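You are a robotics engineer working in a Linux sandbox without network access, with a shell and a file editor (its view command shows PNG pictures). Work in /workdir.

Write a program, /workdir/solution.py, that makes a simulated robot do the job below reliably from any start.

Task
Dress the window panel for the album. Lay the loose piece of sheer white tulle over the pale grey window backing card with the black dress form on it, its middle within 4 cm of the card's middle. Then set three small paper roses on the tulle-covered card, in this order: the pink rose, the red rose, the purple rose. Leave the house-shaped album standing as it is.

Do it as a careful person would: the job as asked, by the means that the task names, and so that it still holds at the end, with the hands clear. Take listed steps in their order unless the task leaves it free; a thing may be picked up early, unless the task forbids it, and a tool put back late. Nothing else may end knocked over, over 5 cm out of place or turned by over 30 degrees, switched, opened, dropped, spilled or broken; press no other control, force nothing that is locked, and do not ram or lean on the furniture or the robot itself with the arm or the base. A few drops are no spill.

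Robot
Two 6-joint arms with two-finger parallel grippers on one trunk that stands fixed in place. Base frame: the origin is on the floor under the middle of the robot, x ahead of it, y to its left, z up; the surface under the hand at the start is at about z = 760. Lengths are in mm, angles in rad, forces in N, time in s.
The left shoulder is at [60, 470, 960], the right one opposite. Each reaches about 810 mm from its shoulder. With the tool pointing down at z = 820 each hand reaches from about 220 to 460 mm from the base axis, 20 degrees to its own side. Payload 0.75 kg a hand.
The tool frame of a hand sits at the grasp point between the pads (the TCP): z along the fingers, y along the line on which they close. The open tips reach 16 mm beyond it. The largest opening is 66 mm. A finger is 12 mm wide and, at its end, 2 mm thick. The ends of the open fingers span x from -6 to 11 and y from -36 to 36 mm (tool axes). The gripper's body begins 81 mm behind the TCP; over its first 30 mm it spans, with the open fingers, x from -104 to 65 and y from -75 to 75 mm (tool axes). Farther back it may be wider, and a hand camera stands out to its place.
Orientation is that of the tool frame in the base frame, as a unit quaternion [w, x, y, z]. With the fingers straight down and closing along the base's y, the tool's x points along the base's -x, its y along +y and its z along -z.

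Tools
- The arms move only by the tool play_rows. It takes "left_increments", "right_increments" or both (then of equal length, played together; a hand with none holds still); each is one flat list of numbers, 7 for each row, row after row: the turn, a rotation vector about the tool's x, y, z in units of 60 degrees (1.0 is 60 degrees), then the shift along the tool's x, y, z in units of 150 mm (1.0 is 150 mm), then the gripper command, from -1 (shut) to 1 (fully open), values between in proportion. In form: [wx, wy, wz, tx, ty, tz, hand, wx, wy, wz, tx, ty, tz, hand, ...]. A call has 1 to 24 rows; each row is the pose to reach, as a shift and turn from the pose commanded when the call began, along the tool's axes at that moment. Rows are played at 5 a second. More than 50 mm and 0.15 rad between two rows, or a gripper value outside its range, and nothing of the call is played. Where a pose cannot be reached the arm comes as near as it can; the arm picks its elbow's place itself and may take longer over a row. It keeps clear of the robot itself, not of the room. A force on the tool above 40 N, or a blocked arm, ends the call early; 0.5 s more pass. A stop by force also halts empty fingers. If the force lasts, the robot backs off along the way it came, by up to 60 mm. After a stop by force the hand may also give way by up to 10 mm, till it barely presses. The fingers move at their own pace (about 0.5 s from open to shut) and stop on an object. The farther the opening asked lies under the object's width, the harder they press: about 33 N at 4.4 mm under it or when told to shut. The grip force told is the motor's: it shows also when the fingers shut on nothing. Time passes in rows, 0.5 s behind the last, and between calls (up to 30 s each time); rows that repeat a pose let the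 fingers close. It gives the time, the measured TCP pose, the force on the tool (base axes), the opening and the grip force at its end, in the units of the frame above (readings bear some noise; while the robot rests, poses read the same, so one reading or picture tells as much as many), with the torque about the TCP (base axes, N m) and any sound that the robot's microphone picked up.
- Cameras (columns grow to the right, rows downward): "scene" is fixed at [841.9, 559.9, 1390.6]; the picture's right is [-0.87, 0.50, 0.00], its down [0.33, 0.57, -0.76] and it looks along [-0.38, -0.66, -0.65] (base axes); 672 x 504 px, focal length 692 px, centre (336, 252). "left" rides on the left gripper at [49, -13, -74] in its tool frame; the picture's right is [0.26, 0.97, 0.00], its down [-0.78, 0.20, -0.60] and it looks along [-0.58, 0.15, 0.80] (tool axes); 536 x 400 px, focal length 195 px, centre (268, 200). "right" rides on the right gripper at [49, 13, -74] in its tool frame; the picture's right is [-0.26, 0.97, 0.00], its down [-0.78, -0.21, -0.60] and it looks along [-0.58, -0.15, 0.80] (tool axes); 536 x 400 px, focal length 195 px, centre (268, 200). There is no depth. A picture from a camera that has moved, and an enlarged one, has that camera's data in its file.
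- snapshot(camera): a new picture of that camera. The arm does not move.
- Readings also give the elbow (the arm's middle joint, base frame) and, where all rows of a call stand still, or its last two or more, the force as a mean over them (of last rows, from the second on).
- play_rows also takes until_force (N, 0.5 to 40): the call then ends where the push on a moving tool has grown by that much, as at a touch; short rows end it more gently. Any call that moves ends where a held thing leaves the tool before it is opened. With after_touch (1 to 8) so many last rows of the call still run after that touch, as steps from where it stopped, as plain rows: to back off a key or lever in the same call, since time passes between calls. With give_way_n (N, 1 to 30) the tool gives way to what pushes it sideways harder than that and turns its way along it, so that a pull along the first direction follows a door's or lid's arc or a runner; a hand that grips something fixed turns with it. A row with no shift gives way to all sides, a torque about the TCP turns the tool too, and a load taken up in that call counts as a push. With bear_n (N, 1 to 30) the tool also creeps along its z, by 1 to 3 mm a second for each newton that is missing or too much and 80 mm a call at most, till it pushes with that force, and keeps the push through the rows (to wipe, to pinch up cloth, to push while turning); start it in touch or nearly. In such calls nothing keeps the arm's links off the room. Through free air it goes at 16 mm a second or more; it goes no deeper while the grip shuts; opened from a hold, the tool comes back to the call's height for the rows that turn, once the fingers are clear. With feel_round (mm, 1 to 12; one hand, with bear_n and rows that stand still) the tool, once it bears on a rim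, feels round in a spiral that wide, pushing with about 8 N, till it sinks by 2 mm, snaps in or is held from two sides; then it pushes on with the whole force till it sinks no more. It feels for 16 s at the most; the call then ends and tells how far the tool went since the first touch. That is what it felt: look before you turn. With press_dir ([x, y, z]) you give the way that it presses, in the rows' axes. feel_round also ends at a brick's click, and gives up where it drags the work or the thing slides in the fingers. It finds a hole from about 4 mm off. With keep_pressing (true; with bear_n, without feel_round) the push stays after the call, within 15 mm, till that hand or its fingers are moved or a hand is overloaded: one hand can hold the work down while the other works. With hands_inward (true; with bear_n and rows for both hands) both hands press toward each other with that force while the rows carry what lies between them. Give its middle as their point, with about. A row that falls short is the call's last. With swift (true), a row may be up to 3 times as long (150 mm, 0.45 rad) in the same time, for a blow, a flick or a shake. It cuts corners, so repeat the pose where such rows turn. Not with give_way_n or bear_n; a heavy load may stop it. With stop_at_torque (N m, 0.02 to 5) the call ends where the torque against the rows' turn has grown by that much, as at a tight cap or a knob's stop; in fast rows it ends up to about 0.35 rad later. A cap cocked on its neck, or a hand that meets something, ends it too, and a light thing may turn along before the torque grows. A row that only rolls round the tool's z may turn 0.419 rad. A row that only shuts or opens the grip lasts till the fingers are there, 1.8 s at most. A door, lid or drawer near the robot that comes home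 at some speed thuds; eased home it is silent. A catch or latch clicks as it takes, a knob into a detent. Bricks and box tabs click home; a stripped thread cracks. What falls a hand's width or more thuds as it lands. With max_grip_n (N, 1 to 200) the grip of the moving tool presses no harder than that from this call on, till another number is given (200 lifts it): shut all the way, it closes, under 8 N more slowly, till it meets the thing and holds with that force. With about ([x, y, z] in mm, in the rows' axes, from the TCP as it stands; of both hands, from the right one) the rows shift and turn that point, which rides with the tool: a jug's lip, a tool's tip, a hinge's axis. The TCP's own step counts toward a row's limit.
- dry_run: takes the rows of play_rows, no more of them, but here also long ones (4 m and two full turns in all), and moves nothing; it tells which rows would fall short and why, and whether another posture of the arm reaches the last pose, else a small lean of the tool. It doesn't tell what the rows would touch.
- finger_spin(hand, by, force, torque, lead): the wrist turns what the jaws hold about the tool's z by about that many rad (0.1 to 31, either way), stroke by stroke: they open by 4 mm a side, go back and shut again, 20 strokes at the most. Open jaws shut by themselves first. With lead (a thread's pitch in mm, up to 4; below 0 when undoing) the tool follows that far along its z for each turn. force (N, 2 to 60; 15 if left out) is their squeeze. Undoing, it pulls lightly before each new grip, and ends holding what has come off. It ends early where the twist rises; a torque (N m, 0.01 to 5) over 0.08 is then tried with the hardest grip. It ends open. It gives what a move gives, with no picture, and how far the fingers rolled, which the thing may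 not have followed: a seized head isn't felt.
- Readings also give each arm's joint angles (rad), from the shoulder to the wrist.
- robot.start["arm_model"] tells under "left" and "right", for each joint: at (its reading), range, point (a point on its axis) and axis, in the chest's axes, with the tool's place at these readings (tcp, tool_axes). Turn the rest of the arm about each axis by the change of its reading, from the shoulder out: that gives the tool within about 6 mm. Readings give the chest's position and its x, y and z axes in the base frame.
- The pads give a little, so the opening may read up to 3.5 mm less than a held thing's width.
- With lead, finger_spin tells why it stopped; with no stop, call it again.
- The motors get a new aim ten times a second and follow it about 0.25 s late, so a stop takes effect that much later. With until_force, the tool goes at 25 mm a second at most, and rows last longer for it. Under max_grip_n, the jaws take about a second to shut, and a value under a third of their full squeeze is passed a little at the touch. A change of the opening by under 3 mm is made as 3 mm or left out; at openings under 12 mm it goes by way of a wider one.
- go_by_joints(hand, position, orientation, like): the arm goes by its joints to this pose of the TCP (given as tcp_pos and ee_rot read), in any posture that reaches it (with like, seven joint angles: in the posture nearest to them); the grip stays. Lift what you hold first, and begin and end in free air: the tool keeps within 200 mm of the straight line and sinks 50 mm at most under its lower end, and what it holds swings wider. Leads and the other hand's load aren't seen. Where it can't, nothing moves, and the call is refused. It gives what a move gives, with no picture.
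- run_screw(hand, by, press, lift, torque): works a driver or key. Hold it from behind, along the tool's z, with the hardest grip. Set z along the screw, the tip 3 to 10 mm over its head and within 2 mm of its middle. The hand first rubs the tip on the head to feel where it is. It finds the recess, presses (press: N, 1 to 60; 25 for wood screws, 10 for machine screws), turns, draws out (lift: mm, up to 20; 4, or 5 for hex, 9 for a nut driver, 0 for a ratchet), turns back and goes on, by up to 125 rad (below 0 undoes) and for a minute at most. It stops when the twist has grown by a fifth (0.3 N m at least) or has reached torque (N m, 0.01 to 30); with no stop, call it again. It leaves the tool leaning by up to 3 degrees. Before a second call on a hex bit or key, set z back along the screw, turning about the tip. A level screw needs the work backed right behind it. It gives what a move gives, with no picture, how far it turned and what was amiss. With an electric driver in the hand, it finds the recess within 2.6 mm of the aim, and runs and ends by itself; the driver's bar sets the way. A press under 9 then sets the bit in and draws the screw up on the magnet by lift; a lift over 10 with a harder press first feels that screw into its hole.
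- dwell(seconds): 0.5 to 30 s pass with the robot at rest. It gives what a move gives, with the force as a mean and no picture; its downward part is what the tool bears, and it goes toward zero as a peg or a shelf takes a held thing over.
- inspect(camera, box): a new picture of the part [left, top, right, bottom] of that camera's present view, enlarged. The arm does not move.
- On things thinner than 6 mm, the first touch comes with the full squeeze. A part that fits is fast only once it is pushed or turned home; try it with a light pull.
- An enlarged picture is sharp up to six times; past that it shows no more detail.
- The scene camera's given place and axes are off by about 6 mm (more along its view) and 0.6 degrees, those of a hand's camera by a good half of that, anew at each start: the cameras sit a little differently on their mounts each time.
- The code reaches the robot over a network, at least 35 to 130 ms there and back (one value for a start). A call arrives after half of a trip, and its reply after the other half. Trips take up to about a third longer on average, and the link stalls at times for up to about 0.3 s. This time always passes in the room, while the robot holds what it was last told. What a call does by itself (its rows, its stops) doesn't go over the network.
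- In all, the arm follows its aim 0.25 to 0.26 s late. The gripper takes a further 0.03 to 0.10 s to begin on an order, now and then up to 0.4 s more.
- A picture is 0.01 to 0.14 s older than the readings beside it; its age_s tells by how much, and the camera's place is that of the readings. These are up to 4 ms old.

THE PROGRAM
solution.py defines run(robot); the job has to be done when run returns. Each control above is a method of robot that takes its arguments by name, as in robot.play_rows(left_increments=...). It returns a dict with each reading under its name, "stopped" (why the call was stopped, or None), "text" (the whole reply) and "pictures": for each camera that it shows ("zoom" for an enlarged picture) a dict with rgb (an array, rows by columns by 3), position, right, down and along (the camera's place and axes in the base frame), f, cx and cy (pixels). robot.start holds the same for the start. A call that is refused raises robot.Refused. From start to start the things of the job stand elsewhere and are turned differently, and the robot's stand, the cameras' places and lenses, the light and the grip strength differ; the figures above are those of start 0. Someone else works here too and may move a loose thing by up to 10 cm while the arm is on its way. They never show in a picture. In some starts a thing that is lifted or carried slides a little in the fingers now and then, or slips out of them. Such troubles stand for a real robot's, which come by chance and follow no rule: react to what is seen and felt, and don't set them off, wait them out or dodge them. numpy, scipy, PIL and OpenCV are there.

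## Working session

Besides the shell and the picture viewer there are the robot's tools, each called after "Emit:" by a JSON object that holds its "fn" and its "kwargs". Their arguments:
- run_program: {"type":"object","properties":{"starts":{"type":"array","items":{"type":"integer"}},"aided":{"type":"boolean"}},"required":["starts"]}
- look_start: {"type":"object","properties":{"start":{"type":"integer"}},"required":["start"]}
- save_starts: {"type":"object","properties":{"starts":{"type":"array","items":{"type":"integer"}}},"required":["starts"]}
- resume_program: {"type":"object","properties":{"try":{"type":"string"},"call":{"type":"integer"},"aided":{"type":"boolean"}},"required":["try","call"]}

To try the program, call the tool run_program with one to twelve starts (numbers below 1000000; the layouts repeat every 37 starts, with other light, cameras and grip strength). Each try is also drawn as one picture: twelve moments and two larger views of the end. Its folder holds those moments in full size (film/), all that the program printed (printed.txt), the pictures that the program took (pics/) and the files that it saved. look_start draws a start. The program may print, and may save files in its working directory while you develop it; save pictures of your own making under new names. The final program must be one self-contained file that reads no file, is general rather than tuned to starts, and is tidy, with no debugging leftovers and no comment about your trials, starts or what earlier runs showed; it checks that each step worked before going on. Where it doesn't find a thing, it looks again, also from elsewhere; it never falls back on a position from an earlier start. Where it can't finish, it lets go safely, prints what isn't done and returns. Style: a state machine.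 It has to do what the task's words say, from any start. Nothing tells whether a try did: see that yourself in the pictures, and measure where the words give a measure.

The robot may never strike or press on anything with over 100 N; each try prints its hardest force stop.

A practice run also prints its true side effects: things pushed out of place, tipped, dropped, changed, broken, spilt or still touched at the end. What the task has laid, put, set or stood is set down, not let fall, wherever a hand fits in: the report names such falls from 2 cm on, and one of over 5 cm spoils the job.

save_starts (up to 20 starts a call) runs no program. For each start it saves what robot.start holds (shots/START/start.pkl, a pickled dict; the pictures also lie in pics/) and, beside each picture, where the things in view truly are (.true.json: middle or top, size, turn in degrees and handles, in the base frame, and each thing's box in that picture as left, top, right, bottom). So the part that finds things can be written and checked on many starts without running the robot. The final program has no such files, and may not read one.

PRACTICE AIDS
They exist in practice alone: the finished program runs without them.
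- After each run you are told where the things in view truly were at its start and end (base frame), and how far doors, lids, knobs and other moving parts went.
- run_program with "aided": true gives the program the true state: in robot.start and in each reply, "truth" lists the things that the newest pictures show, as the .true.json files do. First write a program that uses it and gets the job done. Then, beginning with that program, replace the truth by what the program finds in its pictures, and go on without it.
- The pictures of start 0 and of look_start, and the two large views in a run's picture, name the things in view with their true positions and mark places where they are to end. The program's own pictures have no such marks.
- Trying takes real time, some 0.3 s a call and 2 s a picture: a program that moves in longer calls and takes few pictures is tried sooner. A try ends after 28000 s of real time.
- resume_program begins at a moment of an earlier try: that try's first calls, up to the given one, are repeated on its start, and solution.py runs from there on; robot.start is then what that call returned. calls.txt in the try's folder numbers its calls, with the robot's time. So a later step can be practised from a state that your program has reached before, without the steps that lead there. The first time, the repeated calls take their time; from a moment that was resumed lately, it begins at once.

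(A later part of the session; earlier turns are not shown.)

Emit:
{"fn": "run_program", "kwargs": {"starts": [155,156,157,158,159,160,161,162,163,164,165,166]}}

```text
start 155: the program ran to its end; ended at 260 s after 155 calls; force stops 0; side effects: none; picture: runs/042_start155/film.png
truly, at the start (base frame, mm): tulle piece middle [298.0, -203.0, 763.0], its own corners [[303.0, -132.0, 760.0], [234.0, -214.0, 760.0], [291.0, -272.0, 760.0], [361.0, -190.0, 760.0]], 100% lying open; window backing top [416.0, -315.0, 763.0], turned -137.0 degrees; paper rose middle [404.0, -127.0, 764.0], turned -78.0 degrees; paper rose middle [736.0, -213.0, 764.0], turned 136.0 degrees; paper rose middle [580.0, -75.0, 764.0], turned 139.0 degrees; mini album middle [378.0, -567.0, 866.0], turned -8.0 degrees; window backing middle [416.0, -315.0, 762.0], turned -135.0 degrees; craft mat top [395.0, -421.0, 761.0], turned -135.0 degrees; large tulle bow middle [320.0, -597.0, 956.0], its own corners [[376.0, -613.0, 946.0], [307.0, -597.0, 978.0], [291.0, -596.0, 923.0], [268.0, -583.0, 932.0]], 33% lying open; dotted album page middle [377.0, -566.0, 850.0], turned to 2.8 degrees (shut 0.0, open 255.0); flowered album page middle [372.0, -582.0, 850.0], turned to 9.6 degrees (shut 0.0, open 255.0); striped album page middle [367.0, -587.0, 847.0], turned to 8.4 degrees (shut 0.0, open 255.0); small tulle bow middle [408.0, -620.0, 969.0], its own corners [[383.0, -623.0, 995.0], [403.0, -625.0, 999.0], [427.0, -632.0, 994.0], [373.0, -620.0, 987.0]], 23% lying open; album cover middle [362.0, -618.0, 860.0], turned to 24.8 degrees (shut 0.0, open 255.0)
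truly, at the end (base frame, mm): tulle piece middle [422.0, -323.0, 766.0], its own corners [[438.0, -254.0, 763.0], [359.0, -328.0, 763.0], [397.0, -383.0, 763.0], [485.0, -322.0, 762.0]], 100% lying open; window backing top [416.0, -315.0, 763.0], turned -137.0 degrees; paper rose middle [430.0, -285.0, 769.0], turned -43.0 degrees; paper rose middle [401.0, -308.0, 768.0], turned 121.0 degrees; paper rose middle [380.0, -326.0, 767.0], turned 112.0 degrees; mini album middle [378.0, -567.0, 866.0], turned -8.0 degrees; large tulle bow knot middle [326.0, -589.0, 954.0], turned to -0.3 degrees (shut 0.0, open 188.0); large tulle bow middle [320.0, -597.0, 956.0], its own corners [[376.0, -613.0, 946.0], [307.0, -597.0, 978.0], [291.0, -596.0, 923.0], [268.0, -583.0, 932.0]], 33% lying open; small tulle bow middle [408.0, -620.0, 969.0], its own corners [[383.0, -623.0, 995.0], [403.0, -625.0, 999.0], [427.0, -632.0, 994.0], [373.0, -620.0, 987.0]], 23% lying open; dotted album page middle [377.0, -566.0, 850.0], turned to 2.7 degrees (shut 0.0, open 255.0); flowered album page middle [372.0, -582.0, 850.0], turned to 9.6 degrees (shut 0.0, open 255.0); striped album page middle [367.0, -587.0, 847.0], turned to 8.4 degrees (shut 0.0, open 255.0); album cover middle [362.0, -618.0, 860.0], turned to 24.8 degrees (shut 0.0, open 255.0); craft mat top [395.0, -421.0, 761.0], turned -135.0 degrees; window backing middle [416.0, -315.0, 762.0], turned -135.0 degrees
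truly, parts that move: dotted album page turns from 0 (shut) to 255 (open) degrees: 2.8 at the start, 2.7 to 2.8 on the way, 2.7 at the end; flowered album page turns from 0 (shut) to 255 (open) degrees: 9.6 at the start, 9.6 to 9.6 on the way, 9.6 at the end; striped album page turns from 0 (shut) to 255 (open) degrees: 8.4 at the start, 8.4 to 8.4 on the way, 8.4 at the end; album cover turns from 0 (shut) to 255 (open) degrees: 24.8 at the start, 24.8 to 24.8 on the way, 24.8 at the end; large tulle bow knot turns from 0 (shut) to 188 (open) degrees: -0.3 at the start, -0.3 to -0.3 on the way, -0.3 at the end; desk lamp head turns from 0 (shut) to 50 (open) degrees: 0 at the start, 0 to 0 on the way, 0 at the end; tool case lid turns from 0 (shut) to 108 (open) degrees: -0 at the start, -0 to -0 on the way, -0 at the end

start 156: the program ran to its end; ended at 231 s after 145 calls; force stops 0; side effects: none; picture: runs/042_start156/film.png
truly, at the start (base frame, mm): tulle piece middle [304.0, 17.0, 763.0], its own corners [[258.0, 71.0, 760.0], [266.0, -36.0, 760.0], [348.0, -36.0, 760.0], [340.0, 71.0, 760.0]], 100% lying open; window backing top [467.0, 22.0, 763.0], turned -92.0 degrees; paper rose middle [383.0, 349.0, 764.0], turned 56.0 degrees; paper rose middle [635.0, 291.0, 764.0], turned -106.0 degrees; paper rose middle [311.0, 179.0, 764.0], turned 110.0 degrees; mini album middle [552.0, -240.0, 866.0], turned -44.0 degrees; large tulle bow middle [488.0, -230.0, 956.0], its own corners [[523.0, -276.0, 946.0], [478.0, -222.0, 978.0], [465.0, -212.0, 923.0], [454.0, -188.0, 932.0]], 31% lying open; card tag middle [504.0, -215.0, 825.0], turned -54.0 degrees; album cover middle [510.0, -272.0, 860.0], turned to 24.8 degrees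 (shut 0.0, open 255.0); window backing middle [467.0, 22.0, 762.0], turned -90.0 degrees; striped album page middle [532.0, -250.0, 847.0], turned to 8.4 degrees (shut 0.0, open 255.0); flowered album page middle [538.0, -249.0, 850.0], turned to 9.6 degrees (shut 0.0, open 255.0); dotted album page middle [553.0, -239.0, 850.0], turned to 2.8 degrees (shut 0.0, open 255.0); small tulle bow middle [545.0, -300.0, 969.0], its own corners [[523.0, -288.0, 995.0], [538.0, -302.0, 999.0], [553.0, -321.0, 994.0], [517.0, -279.0, 987.0]], 23% lying open; small tulle bow knot middle [549.0, -298.0, 954.0], turned to -0.0 degrees (shut 0.0, open 188.0); craft mat top [527.0, -68.0, 761.0], turned -90.0 degrees
truly, at the end (base frame, mm): tulle piece middle [463.0, 25.0, 766.0], its own corners [[431.0, 89.0, 763.0], [417.0, -18.0, 763.0], [486.0, -37.0, 769.0], [511.0, 67.0, 763.0]], 100% lying open; window backing top [467.0, 22.0, 763.0], turned -92.0 degrees; paper rose middle [464.0, 52.0, 769.0], turned 127.0 degrees; paper rose middle [455.0, 24.0, 768.0], turned -150.0 degrees; paper rose middle [451.0, -4.0, 768.0], turned -167.0 degrees; mini album middle [552.0, -240.0, 866.0], turned -44.0 degrees; small tulle bow middle [545.0, -300.0, 969.0], its own corners [[523.0, -288.0, 995.0], [538.0, -302.0, 999.0], [553.0, -321.0, 994.0], [517.0, -279.0, 987.0]], 23% lying open; small tulle bow knot middle [548.0, -298.0, 954.0], turned to -0.1 degrees (shut 0.0, open 188.0); large tulle bow middle [488.0, -230.0, 956.0], its own corners [[523.0, -276.0, 946.0], [478.0, -222.0, 978.0], [465.0, -212.0, 923.0], [454.0, -188.0, 932.0]], 31% lying open; album cover middle [510.0, -272.0, 860.0], turned to 24.9 degrees (shut 0.0, open 255.0); striped album page middle [532.0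, -250.0, 847.0], turned to 8.3 degrees (shut 0.0, open 255.0); flowered album page middle [539.0, -249.0, 850.0], turned to 9.6 degrees (shut 0.0, open 255.0); dotted album page middle [553.0, -239.0, 850.0], turned to 2.7 degrees (shut 0.0, open 255.0)
truly, parts that move: album cover turns from 0 (shut) to 255 (open) degrees: 24.8 at the start, 24.8 to 24.9 on the way, 24.9 at the end; striped album page turns from 0 (shut) to 255 (open) degrees: 8.4 at the start, 8.3 to 8.4 on the way, 8.3 at the end; flowered album page turns from 0 (shut) to 255 (open) degrees: 9.6 at the start, 9.6 to 9.6 on the way, 9.6 at the end; dotted album page turns from 0 (shut) to 255 (open) degrees: 2.8 at the start, 2.7 to 2.8 on the way, 2.7 at the end; small tulle bow knot turns from 0 (shut) to 188 (open) degrees: -0 at the start, -0.1 to -0 on the way, -0.1 at the end; large tulle bow knot turns from 0 (shut) to 188 (open) degrees: -0.2 at the start, -0.2 to -0.2 on the way, -0.2 at the end; desk lamp head turns from 0 (shut) to 50 (open) degrees: 0 at the start, 0 to 0 on the way, 0 at the end

start 157: the program ran to its end; ended at 238 s after 152 calls; force stops 0; side effects: none; picture: runs/042_start157/film.png
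truly, at the start (base frame, mm): tulle piece middle [304.0, 17.0, 763.0], its own corners [[258.0, 71.0, 760.0], [266.0, -36.0, 760.0], [348.0, -36.0, 760.0], [340.0, 71.0, 760.0]], 100% lying open; window backing top [467.0, 22.0, 763.0], turned -92.0 degrees; paper rose middle [387.0, 241.0, 764.0], turned 34.0 degrees; paper rose middle [568.0, 312.0, 764.0], turned -27.0 degrees; paper rose middle [287.0, 333.0, 764.0], turned -87.0 degrees; mini album middle [557.0, -236.0, 866.0], turned -148.0 degrees; small tulle bow middle [501.0, -215.0, 969.0], its own corners [[518.0, -196.0, 995.0], [501.0, -208.0, 999.0], [478.0, -217.0, 994.0], [528.0, -193.0, 987.0]], 24% lying open; small tulle bow knot middle [502.0, -219.0, 954.0], turned to -0.1 degrees (shut 0.0, open 188.0); window backing middle [467.0, 22.0, 762.0], turned -90.0 degrees; large tulle bow knot middle [583.0, -187.0, 954.0], turned to -0.2 degrees (shut 0.0, open 188.0); large tulle bow middle [583.0, -177.0, 956.0], its own corners [[529.0, -199.0, 946.0], [593.0, -169.0, 978.0], [605.0, -158.0, 923.0], [631.0, -154.0, 932.0]], 33% lying open; album cover middle [537.0, -187.0, 860.0], turned to 24.8 degrees (shut 0.0, open 255.0); flowered album page middle [552.0, -221.0, 850.0], turned to 9.6 degrees (shut 0.0, open 255.0); striped album page middle [553.0, -215.0, 847.0], turned to 8.4 degrees (shut 0.0, open 255.0); dotted album page middle [559.0, -237.0, 850.0], turned to 2.8 degrees (shut 0.0, open 255.0); craft mat top [527.0, -68.0, 761.0], turned -90.0 degrees
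truly, at the end (base frame, mm): tulle piece middle [472.0, 23.0, 766.0], its own corners [[425.0, 75.0, 764.0], [439.0, -32.0, 763.0], [513.0, -30.0, 768.0], [507.0, 75.0, 764.0]], 100% lying open; window backing top [467.0, 22.0, 763.0], turned -92.0 degrees; paper rose middle [455.0, 48.0, 768.0], turned 61.0 degrees; paper rose middle [457.0, 21.0, 768.0], turned -46.0 degrees; paper rose middle [458.0, -10.0, 767.0], turned 17.0 degrees; mini album middle [557.0, -236.0, 866.0], turned -148.0 degrees; small tulle bow middle [501.0, -215.0, 969.0], its own corners [[518.0, -196.0, 995.0], [501.0, -208.0, 999.0], [478.0, -217.0, 994.0], [528.0, -193.0, 987.0]], 24% lying open; small tulle bow knot middle [502.0, -219.0, 954.0], turned to -0.1 degrees (shut 0.0, open 188.0); dotted album page middle [559.0, -237.0, 850.0], turned to 2.7 degrees (shut 0.0, open 255.0); flowered album page middle [552.0, -221.0, 850.0], turned to 9.6 degrees (shut 0.0, open 255.0); large tulle bow knot middle [583.0, -187.0, 954.0], turned to -0.2 degrees (shut 0.0, open 188.0); striped album page middle [553.0, -215.0, 847.0], turned to 8.4 degrees (shut 0.0, open 255.0); album cover middle [537.0, -187.0, 860.0], turned to 24.8 degrees (shut 0.0, open 255.0); large tulle bow middle [583.0, -177.0, 956.0], its own corners [[529.0, -199.0, 946.0], [593.0, -169.0, 978.0], [605.0, -158.0, 923.0], [631.0, -154.0, 932.0]], 33% lying open
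truly, parts that move: small tulle bow knot turns from 0 (shut) to 188 (open) degrees: -0.1 at the start, -0.1 to -0.1 on the way, -0.1 at the end; large tulle bow knot turns from 0 (shut) to 188 (open) degrees: -0.2 at the start, -0.2 to -0.2 on the way, -0.2 at the end; album cover turns from 0 (shut) to 255 (open) degrees: 24.8 at the start, 24.8 to 24.8 on the way, 24.8 at the end; flowered album page turns from 0 (shut) to 255 (open) degrees: 9.6 at the start, 9.6 to 9.6 on the way, 9.6 at the end; striped album page turns from 0 (shut) to 255 (open) degrees: 8.4 at the start, 8.4 to 8.4 on the way, 8.4 at the end; dotted album page turns from 0 (shut) to 255 (open) degrees: 2.8 at the start, 2.7 to 2.8 on the way, 2.7 at the end; desk lamp head turns from 0 (shut) to 50 (open) degrees: 0 at the start, 0 to 0 on the way, 0 at the end

start 158: the program ran to its end; ended at 274 s after 182 calls; force stops 0; side effects: rose tipped; picture: runs/042_start158/film.png
truly, at the start (base frame, mm): tulle piece middle [304.0, -33.0, 763.0], its own corners [[258.0, 21.0, 760.0], [266.0, -86.0, 760.0], [348.0, -86.0, 760.0], [340.0, 21.0, 760.0]], 100% lying open; window backing top [467.0, -28.0, 763.0], turned -92.0 degrees; paper rose middle [466.0, 258.0, 764.0], turned -175.0 degrees; paper rose middle [660.0, 227.0, 764.0], turned -10.0 degrees; paper rose middle [411.0, 258.0, 764.0], turned 81.0 degrees; mini album middle [553.0, -286.0, 866.0], turned -138.0 degrees; small tulle bow middle [494.0, -275.0, 969.0], its own corners [[508.0, -254.0, 995.0], [493.0, -268.0, 999.0], [473.0, -282.0, 994.0], [517.0, -248.0, 987.0]], 22% lying open; small tulle bow knot middle [496.0, -279.0, 954.0], turned to -0.1 degrees (shut 0.0, open 188.0);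 window backing middle [467.0, -28.0, 762.0], turned -90.0 degrees; large tulle bow middle [568.0, -223.0, 956.0], its own corners [[520.0, -255.0, 946.0], [576.0, -213.0, 978.0], [587.0, -200.0, 924.0], [611.0, -191.0, 932.0]], 32% lying open; large tulle bow knot middle [570.0, -232.0, 954.0], turned to -0.1 degrees (shut 0.0, open 188.0); album cover middle [525.0, -242.0, 860.0], turned to 24.8 degrees (shut 0.0, open 255.0); striped album page middle [545.0, -265.0, 847.0], turned to 8.5 degrees (shut 0.0, open 255.0); flowered album page middle [546.0, -272.0, 850.0], turned to 9.6 degrees (shut 0.0, open 255.0); craft mat top [527.0, -118.0, 761.0], turned -90.0 degrees; dotted album page middle [555.0, -286.0, 850.0], turned to 2.7 degrees (shut 0.0, open 255.0)
truly, at the end (base frame, mm): tulle piece middle [478.0, -27.0, 766.0], its own corners [[427.0, 22.0, 764.0], [450.0, -84.0, 763.0], [520.0, -77.0, 765.0], [509.0, 27.0, 765.0]], 98% lying open; window backing top [467.0, -28.0, 763.0], turned -92.0 degrees; paper rose middle [454.0, 1.0, 768.0], turned 133.0 degrees; paper rose middle [454.0, -30.0, 772.0], turned 179.0 degrees; paper rose middle [458.0, -63.0, 767.0], turned 167.0 degrees; mini album middle [553.0, -286.0, 866.0], turned -138.0 degrees; small tulle bow middle [494.0, -275.0, 969.0], its own corners [[508.0, -254.0, 995.0], [493.0, -268.0, 999.0], [473.0, -282.0, 994.0], [517.0, -248.0, 987.0]], 22% lying open; small tulle bow knot middle [496.0, -279.0, 954.0], turned to -0.1 degrees (shut 0.0, open 188.0); large tulle bow knot middle [570.0, -232.0, 954.0], turned to -0.1 degrees (shut 0.0, open 188.0); dotted album page middle [555.0, -286.0, 850.0], turned to 2.7 degrees (shut 0.0, open 255.0); flowered album page middle [546.0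, -272.0, 850.0], turned to 9.6 degrees (shut 0.0, open 255.0); album cover middle [525.0, -242.0, 860.0], turned to 24.8 degrees (shut 0.0, open 255.0); striped album page middle [545.0, -265.0, 847.0], turned to 8.5 degrees (shut 0.0, open 255.0); large tulle bow middle [568.0, -223.0, 956.0], its own corners [[520.0, -255.0, 946.0], [576.0, -213.0, 978.0], [587.0, -200.0, 924.0], [611.0, -191.0, 932.0]], 32% lying open; window frame middle [554.0, 555.0, 761.0], turned -93.0 degrees
truly, parts that move: small tulle bow knot turns from 0 (shut) to 188 (open) degrees: -0.1 at the start, -0.1 to -0.1 on the way, -0.1 at the end; large tulle bow knot turns from 0 (shut) to 188 (open) degrees: -0.1 at the start, -0.1 to -0.1 on the way, -0.1 at the end; album cover turns from 0 (shut) to 255 (open) degrees: 24.8 at the start, 24.8 to 24.8 on the way, 24.8 at the end; striped album page turns from 0 (shut) to 255 (open) degrees: 8.5 at the start, 8.5 to 8.5 on the way, 8.5 at the end; flowered album page turns from 0 (shut) to 255 (open) degrees: 9.6 at the start, 9.6 to 9.6 on the way, 9.6 at the end; dotted album page turns from 0 (shut) to 255 (open) degrees: 2.7 at the start, 2.7 to 2.7 on the way, 2.7 at the end; desk lamp head turns from 0 (shut) to 50 (open) degrees: 0 at the start, 0 to 0 on the way, 0 at the end

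start 159: the program ran to its end; ended at 247 s after 154 calls; force stops 0; side effects: none; picture: runs/042_start159/film.png
truly, at the start (base frame, mm): tulle piece middle [304.0, 17.0, 763.0], its own corners [[258.0, 71.0, 760.0], [266.0, -36.0, 760.0], [348.0, -36.0, 760.0], [340.0, 71.0, 760.0]], 100% lying open; window backing top [467.0, 22.0, 763.0], turned -92.0 degrees; paper rose middle [408.0, 325.0, 764.0], turned -45.0 degrees; paper rose middle [650.0, 285.0, 764.0], turned 154.0 degrees; paper rose middle [322.0, 127.0, 764.0], turned -143.0 degrees; mini album middle [561.0, -200.0, 866.0], turned -124.0 degrees; small tulle bow middle [501.0, -204.0, 969.0], its own corners [[509.0, -180.0, 995.0], [498.0, -197.0, 999.0], [481.0, -215.0, 994.0], [516.0, -172.0, 987.0]], 22% lying open; small tulle bow knot middle [504.0, -207.0, 954.0], turned to -0.2 degrees (shut 0.0, open 188.0); large tulle bow knot middle [565.0, -144.0, 954.0], turned to -0.2 degrees (shut 0.0, open 188.0); album cover middle [523.0, -164.0, 860.0], turned to 24.8 degrees (shut 0.0, open 255.0); large tulle bow middle [560.0, -135.0, 956.0], its own corners [[521.0, -178.0, 946.0], [566.0, -124.0, 978.0], [573.0, -109.0, 923.0], [595.0, -95.0, 932.0]], 33% lying open; flowered album page middle [550.0, -188.0, 850.0], turned to 9.6 degrees (shut 0.0, open 255.0); striped album page middle [548.0, -182.0, 847.0], turned to 8.5 degrees (shut 0.0, open 255.0); dotted album page middle [563.0, -200.0, 850.0], turned to 2.8 degrees (shut 0.0, open 255.0); window backing middle [467.0, 22.0, 762.0], turned -90.0 degrees; craft mat top [527.0, -68.0, 761.0], turned -90.0 degrees
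truly, at the end (base frame, mm): tulle piece middle [479.0, 23.0, 766.0], its own corners [[438.0, 80.0, 764.0], [443.0, -28.0, 763.0], [513.0, -33.0, 768.0], [519.0, 71.0, 763.0]], 97% lying open; window backing top [467.0, 22.0, 763.0], turned -92.0 degrees; paper rose middle [457.0, 54.0, 768.0], turned 28.0 degrees; paper rose middle [456.0, 21.0, 768.0], turned 136.0 degrees; paper rose middle [455.0, -6.0, 768.0], turned -101.0 degrees; mini album middle [561.0, -200.0, 866.0], turned -124.0 degrees; small tulle bow middle [501.0, -204.0, 969.0], its own corners [[509.0, -180.0, 995.0], [498.0, -197.0, 999.0], [481.0, -215.0, 994.0], [516.0, -172.0, 987.0]], 22% lying open; dotted album page middle [563.0, -200.0, 850.0], turned to 2.7 degrees (shut 0.0, open 255.0); album cover middle [523.0, -164.0, 860.0], turned to 24.8 degrees (shut 0.0, open 255.0); flowered album page middle [550.0, -188.0, 850.0], turned to 9.6 degrees (shut 0.0, open 255.0); large tulle bow knot middle [565.0, -144.0, 954.0], turned to -0.2 degrees (shut 0.0, open 188.0); striped album page middle [548.0, -182.0, 847.0], turned to 8.5 degrees (shut 0.0, open 255.0); large tulle bow middle [560.0, -135.0, 956.0], its own corners [[521.0, -178.0, 946.0], [566.0, -124.0, 978.0], [573.0, -109.0, 923.0], [595.0, -95.0, 932.0]], 33% lying open
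truly, parts that move: small tulle bow knot turns from 0 (shut) to 188 (open) degrees: -0.2 at the start, -0.2 to -0.2 on the way, -0.2 at the end; large tulle bow knot turns from 0 (shut) to 188 (open) degrees: -0.2 at the start, -0.2 to -0.2 on the way, -0.2 at the end; album cover turns from 0 (shut) to 255 (open) degrees: 24.8 at the start, 24.8 to 24.8 on the way, 24.8 at the end; flowered album page turns from 0 (shut) to 255 (open) degrees: 9.6 at the start, 9.6 to 9.6 on the way, 9.6 at the end; striped album page turns from 0 (shut) to 255 (open) degrees: 8.5 at the start, 8.5 to 8.5 on the way, 8.5 at the end; dotted album page turns from 0 (shut) to 255 (open) degrees: 2.8 at the start, 2.7 to 2.8 on the way, 2.7 at the end; desk lamp head turns from 0 (shut) to 50 (open) degrees: 0 at the start, 0 to 0 on the way, 0 at the end

start 160: the program ran to its end; ended at 240 s after 150 calls; force stops 0; side effects: none; picture: runs/042_start160/film.png
truly, at the start (base frame, mm): tulle piece middle [304.0, 67.0, 763.0], its own corners [[258.0, 121.0, 760.0], [266.0, 14.0, 760.0], [348.0, 14.0, 760.0], [340.0, 121.0, 760.0]], 100% lying open; window backing top [467.0, 72.0, 763.0], turned -92.0 degrees; paper rose middle [357.0, 374.0, 764.0], turned 153.0 degrees; paper rose middle [523.0, 289.0, 764.0], turned 91.0 degrees; paper rose middle [405.0, 282.0, 764.0], turned 34.0 degrees; mini album middle [624.0, -32.0, 866.0], turned 22.0 degrees; large tulle bow middle [589.0, -86.0, 956.0], its own corners [[645.0, -72.0, 946.0], [578.0, -92.0, 978.0], [564.0, -101.0, 923.0], [537.0, -101.0, 932.0]], 34% lying open; large tulle bow knot middle [590.0, -76.0, 954.0], turned to -0.1 degrees (shut 0.0, open 188.0); card tag middle [582.0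, -66.0, 825.0], turned 12.0 degrees; craft mat top [527.0, -18.0, 761.0], turned -90.0 degrees; album cover middle [636.0, -83.0, 860.0], turned to 24.8 degrees (shut 0.0, open 255.0); striped album page middle [624.0, -54.0, 847.0], turned to 8.5 degrees (shut 0.0, open 255.0); flowered album page middle [626.0, -47.0, 850.0], turned to 9.6 degrees (shut 0.0, open 255.0); dotted album page middle [622.0, -30.0, 850.0], turned to 2.7 degrees (shut 0.0, open 255.0); window backing middle [467.0, 72.0, 762.0], turned -90.0 degrees; small tulle bow knot middle [675.0, -57.0, 954.0], turned to -0.0 degrees (shut 0.0, open 188.0)
truly, at the end (base frame, mm): tulle piece middle [478.0, 72.0, 766.0], its own corners [[439.0, 131.0, 764.0], [438.0, 23.0, 763.0], [508.0, 14.0, 768.0], [520.0, 117.0, 765.0]], 99% lying open; window backing top [467.0, 72.0, 763.0], turned -92.0 degrees; paper rose middle [460.0, 97.0, 768.0], turned 53.0 degrees; paper rose middle [459.0, 67.0, 768.0], turned 100.0 degrees; paper rose middle [450.0, 39.0, 767.0], turned 119.0 degrees; mini album middle [624.0, -32.0, 866.0], turned 22.0 degrees
truly, parts that move: large tulle bow knot turns from 0 (shut) to 188 (open) degrees: -0.1 at the start, -0.1 to -0.1 on the way, -0.1 at the end; album cover turns from 0 (shut) to 255 (open) degrees: 24.8 at the start, 24.8 to 24.8 on the way, 24.8 at the end; striped album page turns from 0 (shut) to 255 (open) degrees: 8.5 at the start, 8.5 to 8.5 on the way, 8.5 at the end; flowered album page turns from 0 (shut) to 255 (open) degrees: 9.6 at the start, 9.6 to 9.6 on the way, 9.6 at the end; dotted album page turns from 0 (shut) to 255 (open) degrees: 2.7 at the start, 2.7 to 2.7 on the way, 2.7 at the end; small tulle bow knot turns from 0 (shut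) to 188 (open) degrees: -0 at the start, -0 to -0 on the way, -0 at the end; striped photo flap turns from 0 (shut) to 165 (open) degrees: 0 at the start, 0 to 0 on the way, 0 at the end; desk lamp head turns from 0 (shut) to 50 (open) degrees: 0 at the start, 0 to 0 on the way, 0 at the end

start 161: the program ran to its end; ended at 245 s after 152 calls; force stops 0; side effects: none; picture: runs/042_start161/film.png
truly, at the start (base frame, mm): tulle piece middle [304.0, 17.0, 763.0], its own corners [[258.0, 71.0, 760.0], [266.0, -36.0, 760.0], [348.0, -36.0, 760.0], [340.0, 71.0, 760.0]], 100% lying open; window backing top [467.0, 22.0, 763.0], turned -92.0 degrees; paper rose middle [326.0, 228.0, 764.0], turned 15.0 degrees; paper rose middle [633.0, 219.0, 764.0], turned 162.0 degrees; paper rose middle [339.0, 111.0, 764.0], turned -2.0 degrees; mini album middle [626.0, -208.0, 866.0], turned 49.0 degrees; craft mat top [527.0, -68.0, 761.0], turned -90.0 degrees; window backing middle [467.0, 22.0, 762.0], turned -90.0 degrees; large tulle bow knot middle [615.0, -263.0, 954.0], turned to -0.2 degrees (shut 0.0, open 188.0); dotted album page middle [624.0, -208.0, 850.0], turned to 2.7 degrees (shut 0.0, open 255.0); large tulle bow middle [618.0, -272.0, 956.0], its own corners [[663.0, -235.0, 946.0], [611.0, -283.0, 978.0], [602.0, -297.0, 923.0], [579.0, -308.0, 932.0]], 37% lying open; flowered album page middle [635.0, -221.0, 850.0], turned to 9.6 degrees (shut 0.0, open 255.0); striped album page middle [636.0, -227.0, 847.0], turned to 8.5 degrees (shut 0.0, open 255.0); small tulle bow knot middle [683.0, -209.0, 954.0], turned to -0.1 degrees (shut 0.0, open 188.0); small tulle bow middle [686.0, -212.0, 969.0], its own corners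 [[674.0, -235.0, 995.0], [688.0, -219.0, 999.0], [706.0, -203.0, 994.0], [666.0, -241.0, 987.0]], 23% lying open; album cover middle [659.0, -249.0, 860.0], turned to 24.8 degrees (shut 0.0, open 255.0)
truly, at the end (base frame, mm): tulle piece middle [482.0, 20.0, 766.0], its own corners [[439.0, 76.0, 764.0], [447.0, -32.0, 763.0], [516.0, -35.0, 766.0], [521.0, 69.0, 765.0]], 98% lying open; window backing top [467.0, 22.0, 763.0], turned -92.0 degrees; paper rose middle [462.0, 48.0, 768.0], turned 101.0 degrees; paper rose middle [459.0, 20.0, 768.0], turned 150.0 degrees; paper rose middle [458.0, -9.0, 768.0], turned -17.0 degrees; mini album middle [626.0, -208.0, 866.0], turned 49.0 degrees; large tulle bow middle [618.0, -272.0, 956.0], its own corners [[663.0, -235.0, 946.0], [611.0, -283.0, 978.0], [602.0, -297.0, 923.0], [579.0, -308.0, 932.0]], 37% lying open; large tulle bow knot middle [615.0, -263.0, 954.0], turned to -0.2 degrees (shut 0.0, open 188.0); album cover middle [659.0, -249.0, 860.0], turned to 24.8 degrees (shut 0.0, open 255.0); striped album page middle [636.0, -227.0, 847.0], turned to 8.5 degrees (shut 0.0, open 255.0); flowered album page middle [635.0, -221.0, 850.0], turned to 9.6 degrees (shut 0.0, open 255.0); dotted album page middle [624.0, -208.0, 850.0], turned to 2.7 degrees (shut 0.0, open 255.0)
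truly, parts that move: large tulle bow knot turns from 0 (shut) to 188 (open) degrees: -0.2 at the start, -0.2 to -0.2 on the way, -0.2 at the end; dotted album page turns from 0 (shut) to 255 (open) degrees: 2.7 at the start, 2.7 to 2.7 on the way, 2.7 at the end; flowered album page turns from 0 (shut) to 255 (open) degrees: 9.6 at the start, 9.6 to 9.6 on the way, 9.6 at the end; striped album page turns from 0 (shut) to 255 (open) degrees: 8.5 at the start, 8.5 to 8.5 on the way, 8.5 at the end; small tulle bow knot turns from 0 (shut) to 188 (open) degrees: -0.1 at the start, -0.1 to -0.1 on the way, -0.1 at the end; album cover turns from 0 (shut) to 255 (open) degrees: 24.8 at the start, 24.8 to 24.8 on the way, 24.8 at the end; desk lamp head turns from 0 (shut) to 50 (open) degrees: 0 at the start, 0 to 0 on the way, 0 at the end

start 162: the program ran to its end; ended at 235 s after 146 calls; force stops 0; side effects: none; picture: runs/042_start162/film.png
truly, at the start (base frame, mm): tulle piece middle [298.0, -203.0, 763.0], its own corners [[303.0, -132.0, 760.0], [234.0, -214.0, 760.0], [291.0, -272.0, 760.0], [361.0, -190.0, 760.0]], 100% lying open; window backing top [416.0, -315.0, 763.0], turned -137.0 degrees; paper rose middle [552.0, -78.0, 764.0], turned 5.0 degrees; paper rose middle [740.0, -252.0, 764.0], turned 18.0 degrees; paper rose middle [600.0, -120.0, 764.0], turned 126.0 degrees; mini album middle [298.0, -552.0, 866.0], turned 59.0 degrees; album twine middle [364.0, -470.0, 861.0]; small tulle bow middle [358.0, -545.0, 969.0], its own corners [[351.0, -569.0, 995.0], [362.0, -551.0, 999.0], [377.0, -532.0, 994.0], [344.0, -577.0, 987.0]], 22% lying open; pink photo flap middle [340.0, -532.0, 829.0], turned to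 -0.0 degrees (shut 0.0, open 165.0); dotted album page middle [297.0, -551.0, 850.0], turned to 2.7 degrees (shut 0.0, open 255.0); flowered album page middle [310.0, -563.0, 850.0], turned to 9.6 degrees (shut 0.0, open 255.0); striped album page middle [312.0, -569.0, 847.0], turned to 8.5 degrees (shut 0.0, open 255.0); craft mat top [395.0, -421.0, 761.0], turned -135.0 degrees; album cover middle [338.0, -586.0, 860.0], turned to 24.8 degrees (shut 0.0, open 255.0); window backing middle [416.0, -315.0, 762.0], turned -135.0 degrees; large tulle bow middle [302.0, -616.0, 956.0], its own corners [[340.0, -572.0, 946.0], [297.0, -628.0, 978.0], [291.0, -643.0, 923.0], [269.0, -658.0, 932.0]], 32% lying open
truly, at the end (base frame, mm): tulle piece middle [410.0, -319.0, 766.0], its own corners [[438.0, -255.0, 763.0], [348.0, -315.0, 763.0], [373.0, -371.0, 762.0], [472.0, -330.0, 763.0]], 99% lying open; window backing top [416.0, -315.0, 763.0], turned -137.0 degrees; paper rose middle [437.0, -288.0, 768.0], turned -50.0 degrees; paper rose middle [404.0, -307.0, 769.0], turned -30.0 degrees; paper rose middle [383.0, -323.0, 768.0], turned 101.0 degrees; mini album middle [298.0, -552.0, 866.0], turned 59.0 degrees; small tulle bow middle [358.0, -545.0, 969.0], its own corners [[351.0, -569.0, 995.0], [362.0, -551.0, 999.0], [377.0, -533.0, 994.0], [344.0, -577.0, 987.0]], 22% lying open; small tulle bow knot middle [355.0, -542.0, 954.0], turned to -0.1 degrees (shut 0.0, open 188.0); large tulle bow knot middle [297.0, -608.0, 954.0], turned to -0.2 degrees (shut 0.0, open 188.0); album twine middle [364.0, -470.0, 861.0]; large tulle bow middle [302.0, -616.0, 956.0], its own corners [[340.0, -572.0, 946.0], [297.0, -628.0, 978.0], [291.0, -643.0, 923.0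], [270.0, -658.0, 932.0]], 32% lying open; dotted album page middle [297.0, -551.0, 850.0], turned to 2.7 degrees (shut 0.0, open 255.0); flowered album page middle [310.0, -563.0, 850.0], turned to 9.6 degrees (shut 0.0, open 255.0); album cover middle [338.0, -586.0, 860.0], turned to 24.8 degrees (shut 0.0, open 255.0); pink photo flap middle [340.0, -532.0, 829.0], turned to -0.0 degrees (shut 0.0, open 165.0); striped album page middle [312.0, -569.0, 847.0], turned to 8.4 degrees (shut 0.0, open 255.0)
truly, parts that move: pink photo flap turns from 0 (shut) to 165 (open) degrees: -0 at the start, -0 to -0 on the way, -0 at the end; dotted album page turns from 0 (shut) to 255 (open) degrees: 2.7 at the start, 2.7 to 2.7 on the way, 2.7 at the end; flowered album page turns from 0 (shut) to 255 (open) degrees: 9.6 at the start, 9.6 to 9.6 on the way, 9.6 at the end; striped album page turns from 0 (shut) to 255 (open) degrees: 8.5 at the start, 8.4 to 8.5 on the way, 8.4 at the end; album cover turns from 0 (shut) to 255 (open) degrees: 24.8 at the start, 24.8 to 24.8 on the way, 24.8 at the end; small tulle bow knot turns from 0 (shut) to 188 (open) degrees: -0.1 at the start, -0.1 to -0.1 on the way, -0.1 at the end; large tulle bow knot turns from 0 (shut) to 188 (open) degrees: -0.2 at the start, -0.2 to -0.2 on the way, -0.2 at the end; desk lamp head turns from 0 (shut) to 50 (open) degrees: 0 at the start, 0 to 0 on the way, 0 at the end

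start 163: the program ran to its end; ended at 228 s after 150 calls; force stops 0; side effects: none; picture: runs/042_start163/film.png
truly, at the start (base frame, mm): tulle piece middle [304.0, 17.0, 763.0], its own corners [[258.0, 71.0, 760.0], [266.0, -36.0, 760.0], [348.0, -36.0, 760.0], [340.0, 71.0, 760.0]], 100% lying open; window backing top [467.0, 22.0, 763.0], turned -92.0 degrees; paper rose middle [343.0, 167.0, 764.0], turned -48.0 degrees; paper rose middle [514.0, 346.0, 764.0], turned -9.0 degrees; paper rose middle [388.0, 292.0, 764.0], turned -123.0 degrees; mini album middle [529.0, -200.0, 866.0], turned 20.0 degrees; large tulle bow knot middle [493.0, -244.0, 954.0], turned to -0.2 degrees (shut 0.0, open 188.0); large tulle bow middle [492.0, -253.0, 956.0], its own corners [[549.0, -241.0, 946.0], [481.0, -259.0, 978.0], [467.0, -267.0, 923.0], [440.0, -266.0, 932.0]], 33% lying open; dotted album page middle [528.0, -199.0, 850.0], turned to 2.8 degrees (shut 0.0, open 255.0); flowered album page middle [531.0, -216.0, 850.0], turned to 9.6 degrees (shut 0.0, open 255.0); striped album page middle [529.0, -222.0, 847.0], turned to 8.4 degrees (shut 0.0, open 255.0); small tulle bow middle [580.0, -232.0, 969.0], its own corners [[560.0, -246.0, 995.0], [579.0, -239.0, 999.0], [603.0, -234.0, 994.0], [549.0, -248.0, 987.0]], 23% lying open; small tulle bow knot middle [580.0, -228.0, 954.0], turned to -0.1 degrees (shut 0.0, open 188.0); album cover middle [539.0, -252.0, 860.0], turned to 24.8 degrees (shut 0.0, open 255.0); window backing middle [467.0, 22.0, 762.0], turned -90.0 degrees; album twine middle [631.0, -177.0, 861.0]
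truly, at the end (base frame, mm): tulle piece middle [475.0, 22.0, 767.0], its own corners [[437.0, 82.0, 764.0], [435.0, -26.0, 763.0], [505.0, -36.0, 766.0], [518.0, 68.0, 766.0]], 100% lying open; window backing top [467.0, 22.0, 763.0], turned -92.0 degrees; paper rose middle [459.0, 50.0, 767.0], turned -8.0 degrees; paper rose middle [460.0, 25.0, 768.0], turned -26.0 degrees; paper rose middle [451.0, -3.0, 767.0], turned -35.0 degrees; mini album middle [529.0, -200.0, 866.0], turned 20.0 degrees; large tulle bow middle [492.0, -253.0, 956.0], its own corners [[549.0, -241.0, 946.0], [481.0, -259.0, 978.0], [467.0, -267.0, 923.0], [440.0, -266.0, 932.0]], 33% lying open; large tulle bow knot middle [493.0, -244.0, 954.0], turned to -0.2 degrees (shut 0.0, open 188.0); small tulle bow middle [580.0, -232.0, 969.0], its own corners [[560.0, -246.0, 995.0], [579.0, -239.0, 999.0], [603.0, -234.0, 994.0], [549.0, -248.0, 987.0]], 23% lying open; album cover middle [539.0, -252.0, 860.0], turned to 24.8 degrees (shut 0.0, open 255.0); small tulle bow knot middle [580.0, -228.0, 954.0], turned to -0.1 degrees (shut 0.0, open 188.0); striped album page middle [529.0, -222.0, 847.0], turned to 8.4 degrees (shut 0.0, open 255.0); flowered album page middle [531.0, -216.0, 850.0], turned to 9.6 degrees (shut 0.0, open 255.0); dotted album page middle [528.0, -199.0, 850.0], turned to 2.7 degrees (shut 0.0, open 255.0)
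truly, parts that move: large tulle bow knot turns from 0 (shut) to 188 (open) degrees: -0.2 at the start, -0.2 to -0.2 on the way, -0.2 at the end; dotted album page turns from 0 (shut) to 255 (open) degrees: 2.8 at the start, 2.7 to 2.8 on the way, 2.7 at the end; flowered album page turns from 0 (shut) to 255 (open) degrees: 9.6 at the start, 9.6 to 9.6 on the way, 9.6 at the end; striped album page turns from 0 (shut) to 255 (open) degrees: 8.4 at the start, 8.4 to 8.4 on the way, 8.4 at the end; small tulle bow knot turns from 0 (shut) to 188 (open) degrees: -0.1 at the start, -0.1 to -0.1 on the way, -0.1 at the end; album cover turns from 0 (shut) to 255 (open) degrees: 24.8 at the start, 24.8 to 24.8 on the way, 24.8 at the end; desk lamp head turns from 0 (shut) to 50 (open) degrees: 0 at the start, 0 to 0 on the way, 0 at the end

start 164: the program ran to its end; ended at 253 s after 163 calls; force stops 0; side effects: none; picture: runs/042_start164/film.png
truly, at the start (base frame, mm): tulle piece middle [304.0, -33.0, 763.0], its own corners [[258.0, 21.0, 760.0], [266.0, -86.0, 760.0], [348.0, -86.0, 760.0], [340.0, 21.0, 760.0]], 100% lying open; window backing top [467.0, -28.0, 763.0], turned -92.0 degrees; paper rose middle [363.0, 275.0, 764.0], turned -63.0 degrees; paper rose middle [589.0, 214.0, 764.0], turned -121.0 degrees; paper rose middle [478.0, 306.0, 764.0], turned 61.0 degrees; mini album middle [607.0, -309.0, 866.0], turned 161.0 degrees; small tulle bow middle [588.0, -252.0, 969.0], its own corners [[613.0, -254.0, 995.0], [593.0, -248.0, 999.0], [571.0, -236.0, 994.0], [622.0, -259.0, 987.0]], 23% lying open; small tulle bow knot middle [586.0, -256.0, 954.0], turned to -0.0 degrees (shut 0.0, open 188.0); large tulle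 bow knot middle [662.0, -298.0, 954.0], turned to -0.1 degrees (shut 0.0, open 188.0); dotted album page middle [607.0, -311.0, 850.0], turned to 2.8 degrees (shut 0.0, open 255.0); window backing middle [467.0, -28.0, 762.0], turned -90.0 degrees; flowered album page middle [615.0, -295.0, 850.0], turned to 9.6 degrees (shut 0.0, open 255.0); album cover middle [632.0, -263.0, 860.0], turned to 24.8 degrees (shut 0.0, open 255.0); striped album page middle [621.0, -292.0, 847.0], turned to 8.4 degrees (shut 0.0, open 255.0); large tulle bow middle [669.0, -291.0, 956.0], its own corners [[618.0, -265.0, 946.0], [682.0, -294.0, 978.0], [698.0, -297.0, 924.0], [718.0, -314.0, 932.0]], 32% lying open; card tag middle [758.0, 180.0, 761.0], turned -92.0 degrees
truly, at the end (base frame, mm): tulle piece middle [463.0, -32.0, 766.0], its own corners [[416.0, 21.0, 764.0], [431.0, -86.0, 763.0], [502.0, -85.0, 768.0], [499.0, 20.0, 764.0]], 100% lying open; window backing top [467.0, -28.0, 763.0], turned -92.0 degrees; paper rose middle [449.0, -4.0, 768.0], turned 60.0 degrees; paper rose middle [455.0, -33.0, 768.0], turned -108.0 degrees; paper rose middle [455.0, -60.0, 768.0], turned 129.0 degrees; mini album middle [607.0, -309.0, 866.0], turned 161.0 degrees; album twine middle [513.0, -262.0, 861.0]; small tulle bow middle [588.0, -252.0, 969.0], its own corners [[613.0, -254.0, 995.0], [593.0, -248.0, 999.0], [571.0, -236.0, 994.0], [622.0, -259.0, 987.0]], 23% lying open; small tulle bow knot middle [586.0, -256.0, 954.0], turned to -0.0 degrees (shut 0.0, open 188.0); window frame middle [554.0, 555.0, 761.0], turned -93.0 degrees; striped photo flap middle [569.0, -291.0, 826.0], turned to 0.0 degrees (shut 0.0, open 165.0); dotted album page middle [607.0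, -311.0, 850.0], turned to 2.8 degrees (shut 0.0, open 255.0); large tulle bow knot middle [662.0, -298.0, 954.0], turned to -0.1 degrees (shut 0.0, open 188.0); flowered album page middle [615.0, -295.0, 850.0], turned to 9.6 degrees (shut 0.0, open 255.0); striped album page middle [621.0, -292.0, 847.0], turned to 8.4 degrees (shut 0.0, open 255.0); large tulle bow middle [669.0, -291.0, 956.0], its own corners [[618.0, -265.0, 946.0], [682.0, -294.0, 978.0], [698.0, -297.0, 924.0], [718.0, -314.0, 932.0]], 32% lying open
truly, parts that move: small tulle bow knot turns from 0 (shut) to 188 (open) degrees: -0 at the start, -0 to -0 on the way, -0 at the end; large tulle bow knot turns from 0 (shut) to 188 (open) degrees: -0.1 at the start, -0.1 to -0.1 on the way, -0.1 at the end; dotted album page turns from 0 (shut) to 255 (open) degrees: 2.8 at the start, 2.8 to 2.8 on the way, 2.8 at the end; flowered album page turns from 0 (shut) to 255 (open) degrees: 9.6 at the start, 9.6 to 9.6 on the way, 9.6 at the end; album cover turns from 0 (shut) to 255 (open) degrees: 24.8 at the start, 24.8 to 24.8 on the way, 24.8 at the end; striped album page turns from 0 (shut) to 255 (open) degrees: 8.4 at the start, 8.4 to 8.4 on the way, 8.4 at the end; striped photo flap turns from 0 (shut) to 165 (open) degrees: 0 at the start, 0 to 0 on the way, 0 at the end; desk lamp head turns from 0 (shut) to 50 (open) degrees: 0 at the start, 0 to 0 on the way, 0 at the end

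start 165: the program ran to its end; ended at 234 s after 153 calls; force stops 0; side effects: none; picture: runs/042_start165/film.png
truly, at the start (base frame, mm): tulle piece middle [304.0, -33.0, 763.0], its own corners [[258.0, 21.0, 760.0], [266.0, -86.0, 760.0], [348.0, -86.0, 760.0], [340.0, 21.0, 760.0]], 100% lying open; window backing top [467.0, -28.0, 763.0], turned -92.0 degrees; paper rose middle [443.0, 296.0, 764.0], turned -7.0 degrees; paper rose middle [643.0, 186.0, 764.0], turned -37.0 degrees; paper rose middle [381.0, 166.0, 764.0], turned 173.0 degrees; mini album middle [624.0, -279.0, 866.0], turned -60.0 degrees; large tulle bow middle [565.0, -251.0, 955.0], its own corners [[587.0, -305.0, 946.0], [557.0, -242.0, 977.0], [548.0, -228.0, 923.0], [544.0, -202.0, 932.0]], 31% lying open; large tulle bow knot middle [575.0, -251.0, 954.0], turned to -0.8 degrees (shut 0.0, open 188.0); album cover middle [575.0, -298.0, 860.0], turned to 24.8 degrees (shut 0.0, open 255.0); craft mat top [527.0, -118.0, 761.0], turned -90.0 degrees; window backing middle [467.0, -28.0, 762.0], turned -90.0 degrees; striped album page middle [602.0, -282.0, 847.0], turned to 8.5 degrees (shut 0.0, open 255.0); small tulle bow middle [601.0, -335.0, 969.0], its own corners [[583.0, -317.0, 995.0], [594.0, -335.0, 998.0], [603.0, -357.0, 994.0], [579.0, -307.0, 987.0]], 24% lying open; small tulle bow knot middle [605.0, -333.0, 954.0], turned to -0.5 degrees (shut 0.0, open 188.0); flowered album page middle [609.0, -284.0, 850.0], turned to 9.6 degrees (shut 0.0, open 255.0); dotted album page middle [625.0, -277.0, 850.0], turned to 2.7 degrees (shut 0.0, open 255.0)
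truly, at the end (base frame, mm): tulle piece middle [463.0, -25.0, 766.0], its own corners [[417.0, 29.0, 764.0], [431.0, -79.0, 763.0], [497.0, -80.0, 763.0], [499.0, 27.0, 763.0]], 99% lying open; window backing top [467.0, -28.0, 763.0], turned -92.0 degrees; paper rose middle [446.0, -3.0, 768.0], turned 6.0 degrees; paper rose middle [453.0, -31.0, 768.0], turned -54.0 degrees; paper rose middle [455.0, -58.0, 768.0], turned -158.0 degrees; mini album middle [624.0, -279.0, 866.0], turned -60.0 degrees; small tulle bow middle [601.0, -335.0, 969.0], its own corners [[583.0, -317.0, 995.0], [594.0, -335.0, 998.0], [603.0, -357.0, 994.0], [579.0, -307.0, 987.0]], 23% lying open; small tulle bow knot middle [605.0, -333.0, 954.0], turned to -0.5 degrees (shut 0.0, open 188.0); large tulle bow middle [565.0, -251.0, 955.0], its own corners [[587.0, -305.0, 946.0], [557.0, -242.0, 977.0], [548.0, -228.0, 923.0], [544.0, -202.0, 932.0]], 31% lying open; large tulle bow knot middle [575.0, -251.0, 954.0], turned to -0.8 degrees (shut 0.0, open 188.0); album cover middle [575.0, -298.0, 860.0], turned to 24.9 degrees (shut 0.0, open 255.0); striped album page middle [602.0, -282.0, 847.0], turned to 8.3 degrees (shut 0.0, open 255.0); flowered album page middle [609.0, -284.0, 850.0], turned to 9.6 degrees (shut 0.0, open 255.0); dotted album page middle [625.0, -277.0, 850.0], turned to 2.6 degrees (shut 0.0, open 255.0); card tag middle [585.0, -242.0, 825.0], turned -70.0 degrees
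truly, parts that move: large tulle bow knot turns from 0 (shut) to 188 (open) degrees: -0.8 at the start, -0.8 to -0.8 on the way, -0.8 at the end; album cover turns from 0 (shut) to 255 (open) degrees: 24.8 at the start, 24.8 to 24.9 on the way, 24.9 at the end; striped album page turns from 0 (shut) to 255 (open) degrees: 8.5 at the start, 8.3 to 8.5 on the way, 8.3 at the end; small tulle bow knot turns from 0 (shut) to 188 (open) degrees: -0.5 at the start, -0.5 to -0.5 on the way, -0.5 at the end; flowered album page turns from 0 (shut) to 255 (open) degrees: 9.6 at the start, 9.6 to 9.6 on the way, 9.6 at the end; dotted album page turns from 0 (shut) to 255 (open) degrees: 2.7 at the start, 2.6 to 2.7 on the way, 2.6 at the end; desk lamp head turns from 0 (shut) to 50 (open) degrees: 0 at the start, 0 to 0 on the way, 0 at the end

start 166: the program ran to its end; ended at 237 s after 155 calls; force stops 0; side effects: none; picture: runs/042_start166/film.png
truly, at the start (base frame, mm): tulle piece middle [304.0, 17.0, 763.0], its own corners [[258.0, 71.0, 760.0], [266.0, -36.0, 760.0], [348.0, -36.0, 760.0], [340.0, 71.0, 760.0]], 100% lying open; window backing top [467.0, 22.0, 763.0], turned -92.0 degrees; paper rose middle [472.0, 281.0, 764.0], turned -98.0 degrees; paper rose middle [548.0, 220.0, 764.0], turned 121.0 degrees; paper rose middle [475.0, 362.0, 764.0], turned -149.0 degrees; mini album middle [621.0, -271.0, 866.0], turned -173.0 degrees; small tulle bow knot middle [578.0, -232.0, 954.0], turned to -0.2 degrees (shut 0.0, open 188.0); small tulle bow middle [578.0, -228.0, 969.0], its own corners [[602.0, -219.0, 995.0], [581.0, -222.0, 999.0], [557.0, -221.0, 994.0], [612.0, -219.0, 987.0]], 23% lying open; craft mat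 top [527.0, -68.0, 761.0], turned -90.0 degrees; window backing middle [467.0, 22.0, 762.0], turned -90.0 degrees; album cover middle [623.0, -218.0, 860.0], turned to 24.8 degrees (shut 0.0, open 255.0); striped photo flap middle [579.0, -271.0, 826.0], turned to 0.0 degrees (shut 0.0, open 165.0); flowered album page middle [622.0, -255.0, 850.0], turned to 9.6 degrees (shut 0.0, open 255.0); striped album page middle [626.0, -250.0, 847.0], turned to 8.5 degrees (shut 0.0, open 255.0); dotted album page middle [622.0, -273.0, 850.0], turned to 2.8 degrees (shut 0.0, open 255.0); large tulle bow knot middle [665.0, -237.0, 954.0], turned to -0.2 degrees (shut 0.0, open 188.0)
truly, at the end (base frame, mm): tulle piece middle [475.0, 39.0, 765.0], its own corners [[443.0, 102.0, 762.0], [427.0, -4.0, 763.0], [503.0, -23.0, 766.0], [523.0, 80.0, 762.0]], 100% lying open; window backing top [467.0, 22.0, 763.0], turned -92.0 degrees; paper rose middle [460.0, 55.0, 768.0], turned -108.0 degrees; paper rose middle [455.0, 32.0, 767.0], turned 104.0 degrees; paper rose middle [452.0, 0.0, 767.0], turned 176.0 degrees; mini album middle [621.0, -271.0, 866.0], turned -173.0 degrees; small tulle bow middle [578.0, -228.0, 969.0], its own corners [[602.0, -219.0, 995.0], [581.0, -222.0, 999.0], [557.0, -221.0, 994.0], [612.0, -219.0, 987.0]], 23% lying open; small tulle bow knot middle [578.0, -232.0, 954.0], turned to -0.2 degrees (shut 0.0, open 188.0); window frame middle [554.0, 605.0, 761.0], turned -93.0 degrees; dotted album page middle [622.0, -273.0, 850.0], turned to 2.7 degrees (shut 0.0, open 255.0); flowered album page middle [622.0, -255.0, 850.0], turned to 9.6 degrees (shut 0.0, open 255.0); large tulle bow knot middle [665.0, -237.0, 954.0], turned to -0.2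 degrees (shut 0.0, open 188.0); striped album page middle [626.0, -250.0, 847.0], turned to 8.4 degrees (shut 0.0, open 255.0); album cover middle [623.0, -218.0, 860.0], turned to 24.8 degrees (shut 0.0, open 255.0); large tulle bow middle [669.0, -228.0, 956.0], its own corners [[611.0, -226.0, 946.0], [681.0, -225.0, 978.0], [697.0, -221.0, 923.0], [722.0, -227.0, 932.0]], 34% lying open
truly, parts that move: small tulle bow knot turns from 0 (shut) to 188 (open) degrees: -0.2 at the start, -0.2 to -0.2 on the way, -0.2 at the end; album cover turns from 0 (shut) to 255 (open) degrees: 24.8 at the start, 24.8 to 24.8 on the way, 24.8 at the end; striped photo flap turns from 0 (shut) to 165 (open) degrees: 0 at the start, 0 to 0 on the way, 0 at the end; flowered album page turns from 0 (shut) to 255 (open) degrees: 9.6 at the start, 9.6 to 9.6 on the way, 9.6 at the end; striped album page turns from 0 (shut) to 255 (open) degrees: 8.5 at the start, 8.4 to 8.5 on the way, 8.4 at the end; dotted album page turns from 0 (shut) to 255 (open) degrees: 2.8 at the start, 2.7 to 2.8 on the way, 2.7 at the end; large tulle bow knot turns from 0 (shut) to 188 (open) degrees: -0.2 at the start, -0.2 to -0.2 on the way, -0.2 at the end; desk lamp head turns from 0 (shut) to 50 (open) degrees: 0 at the start, 0 to 0 on the way, 0 at the end
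```

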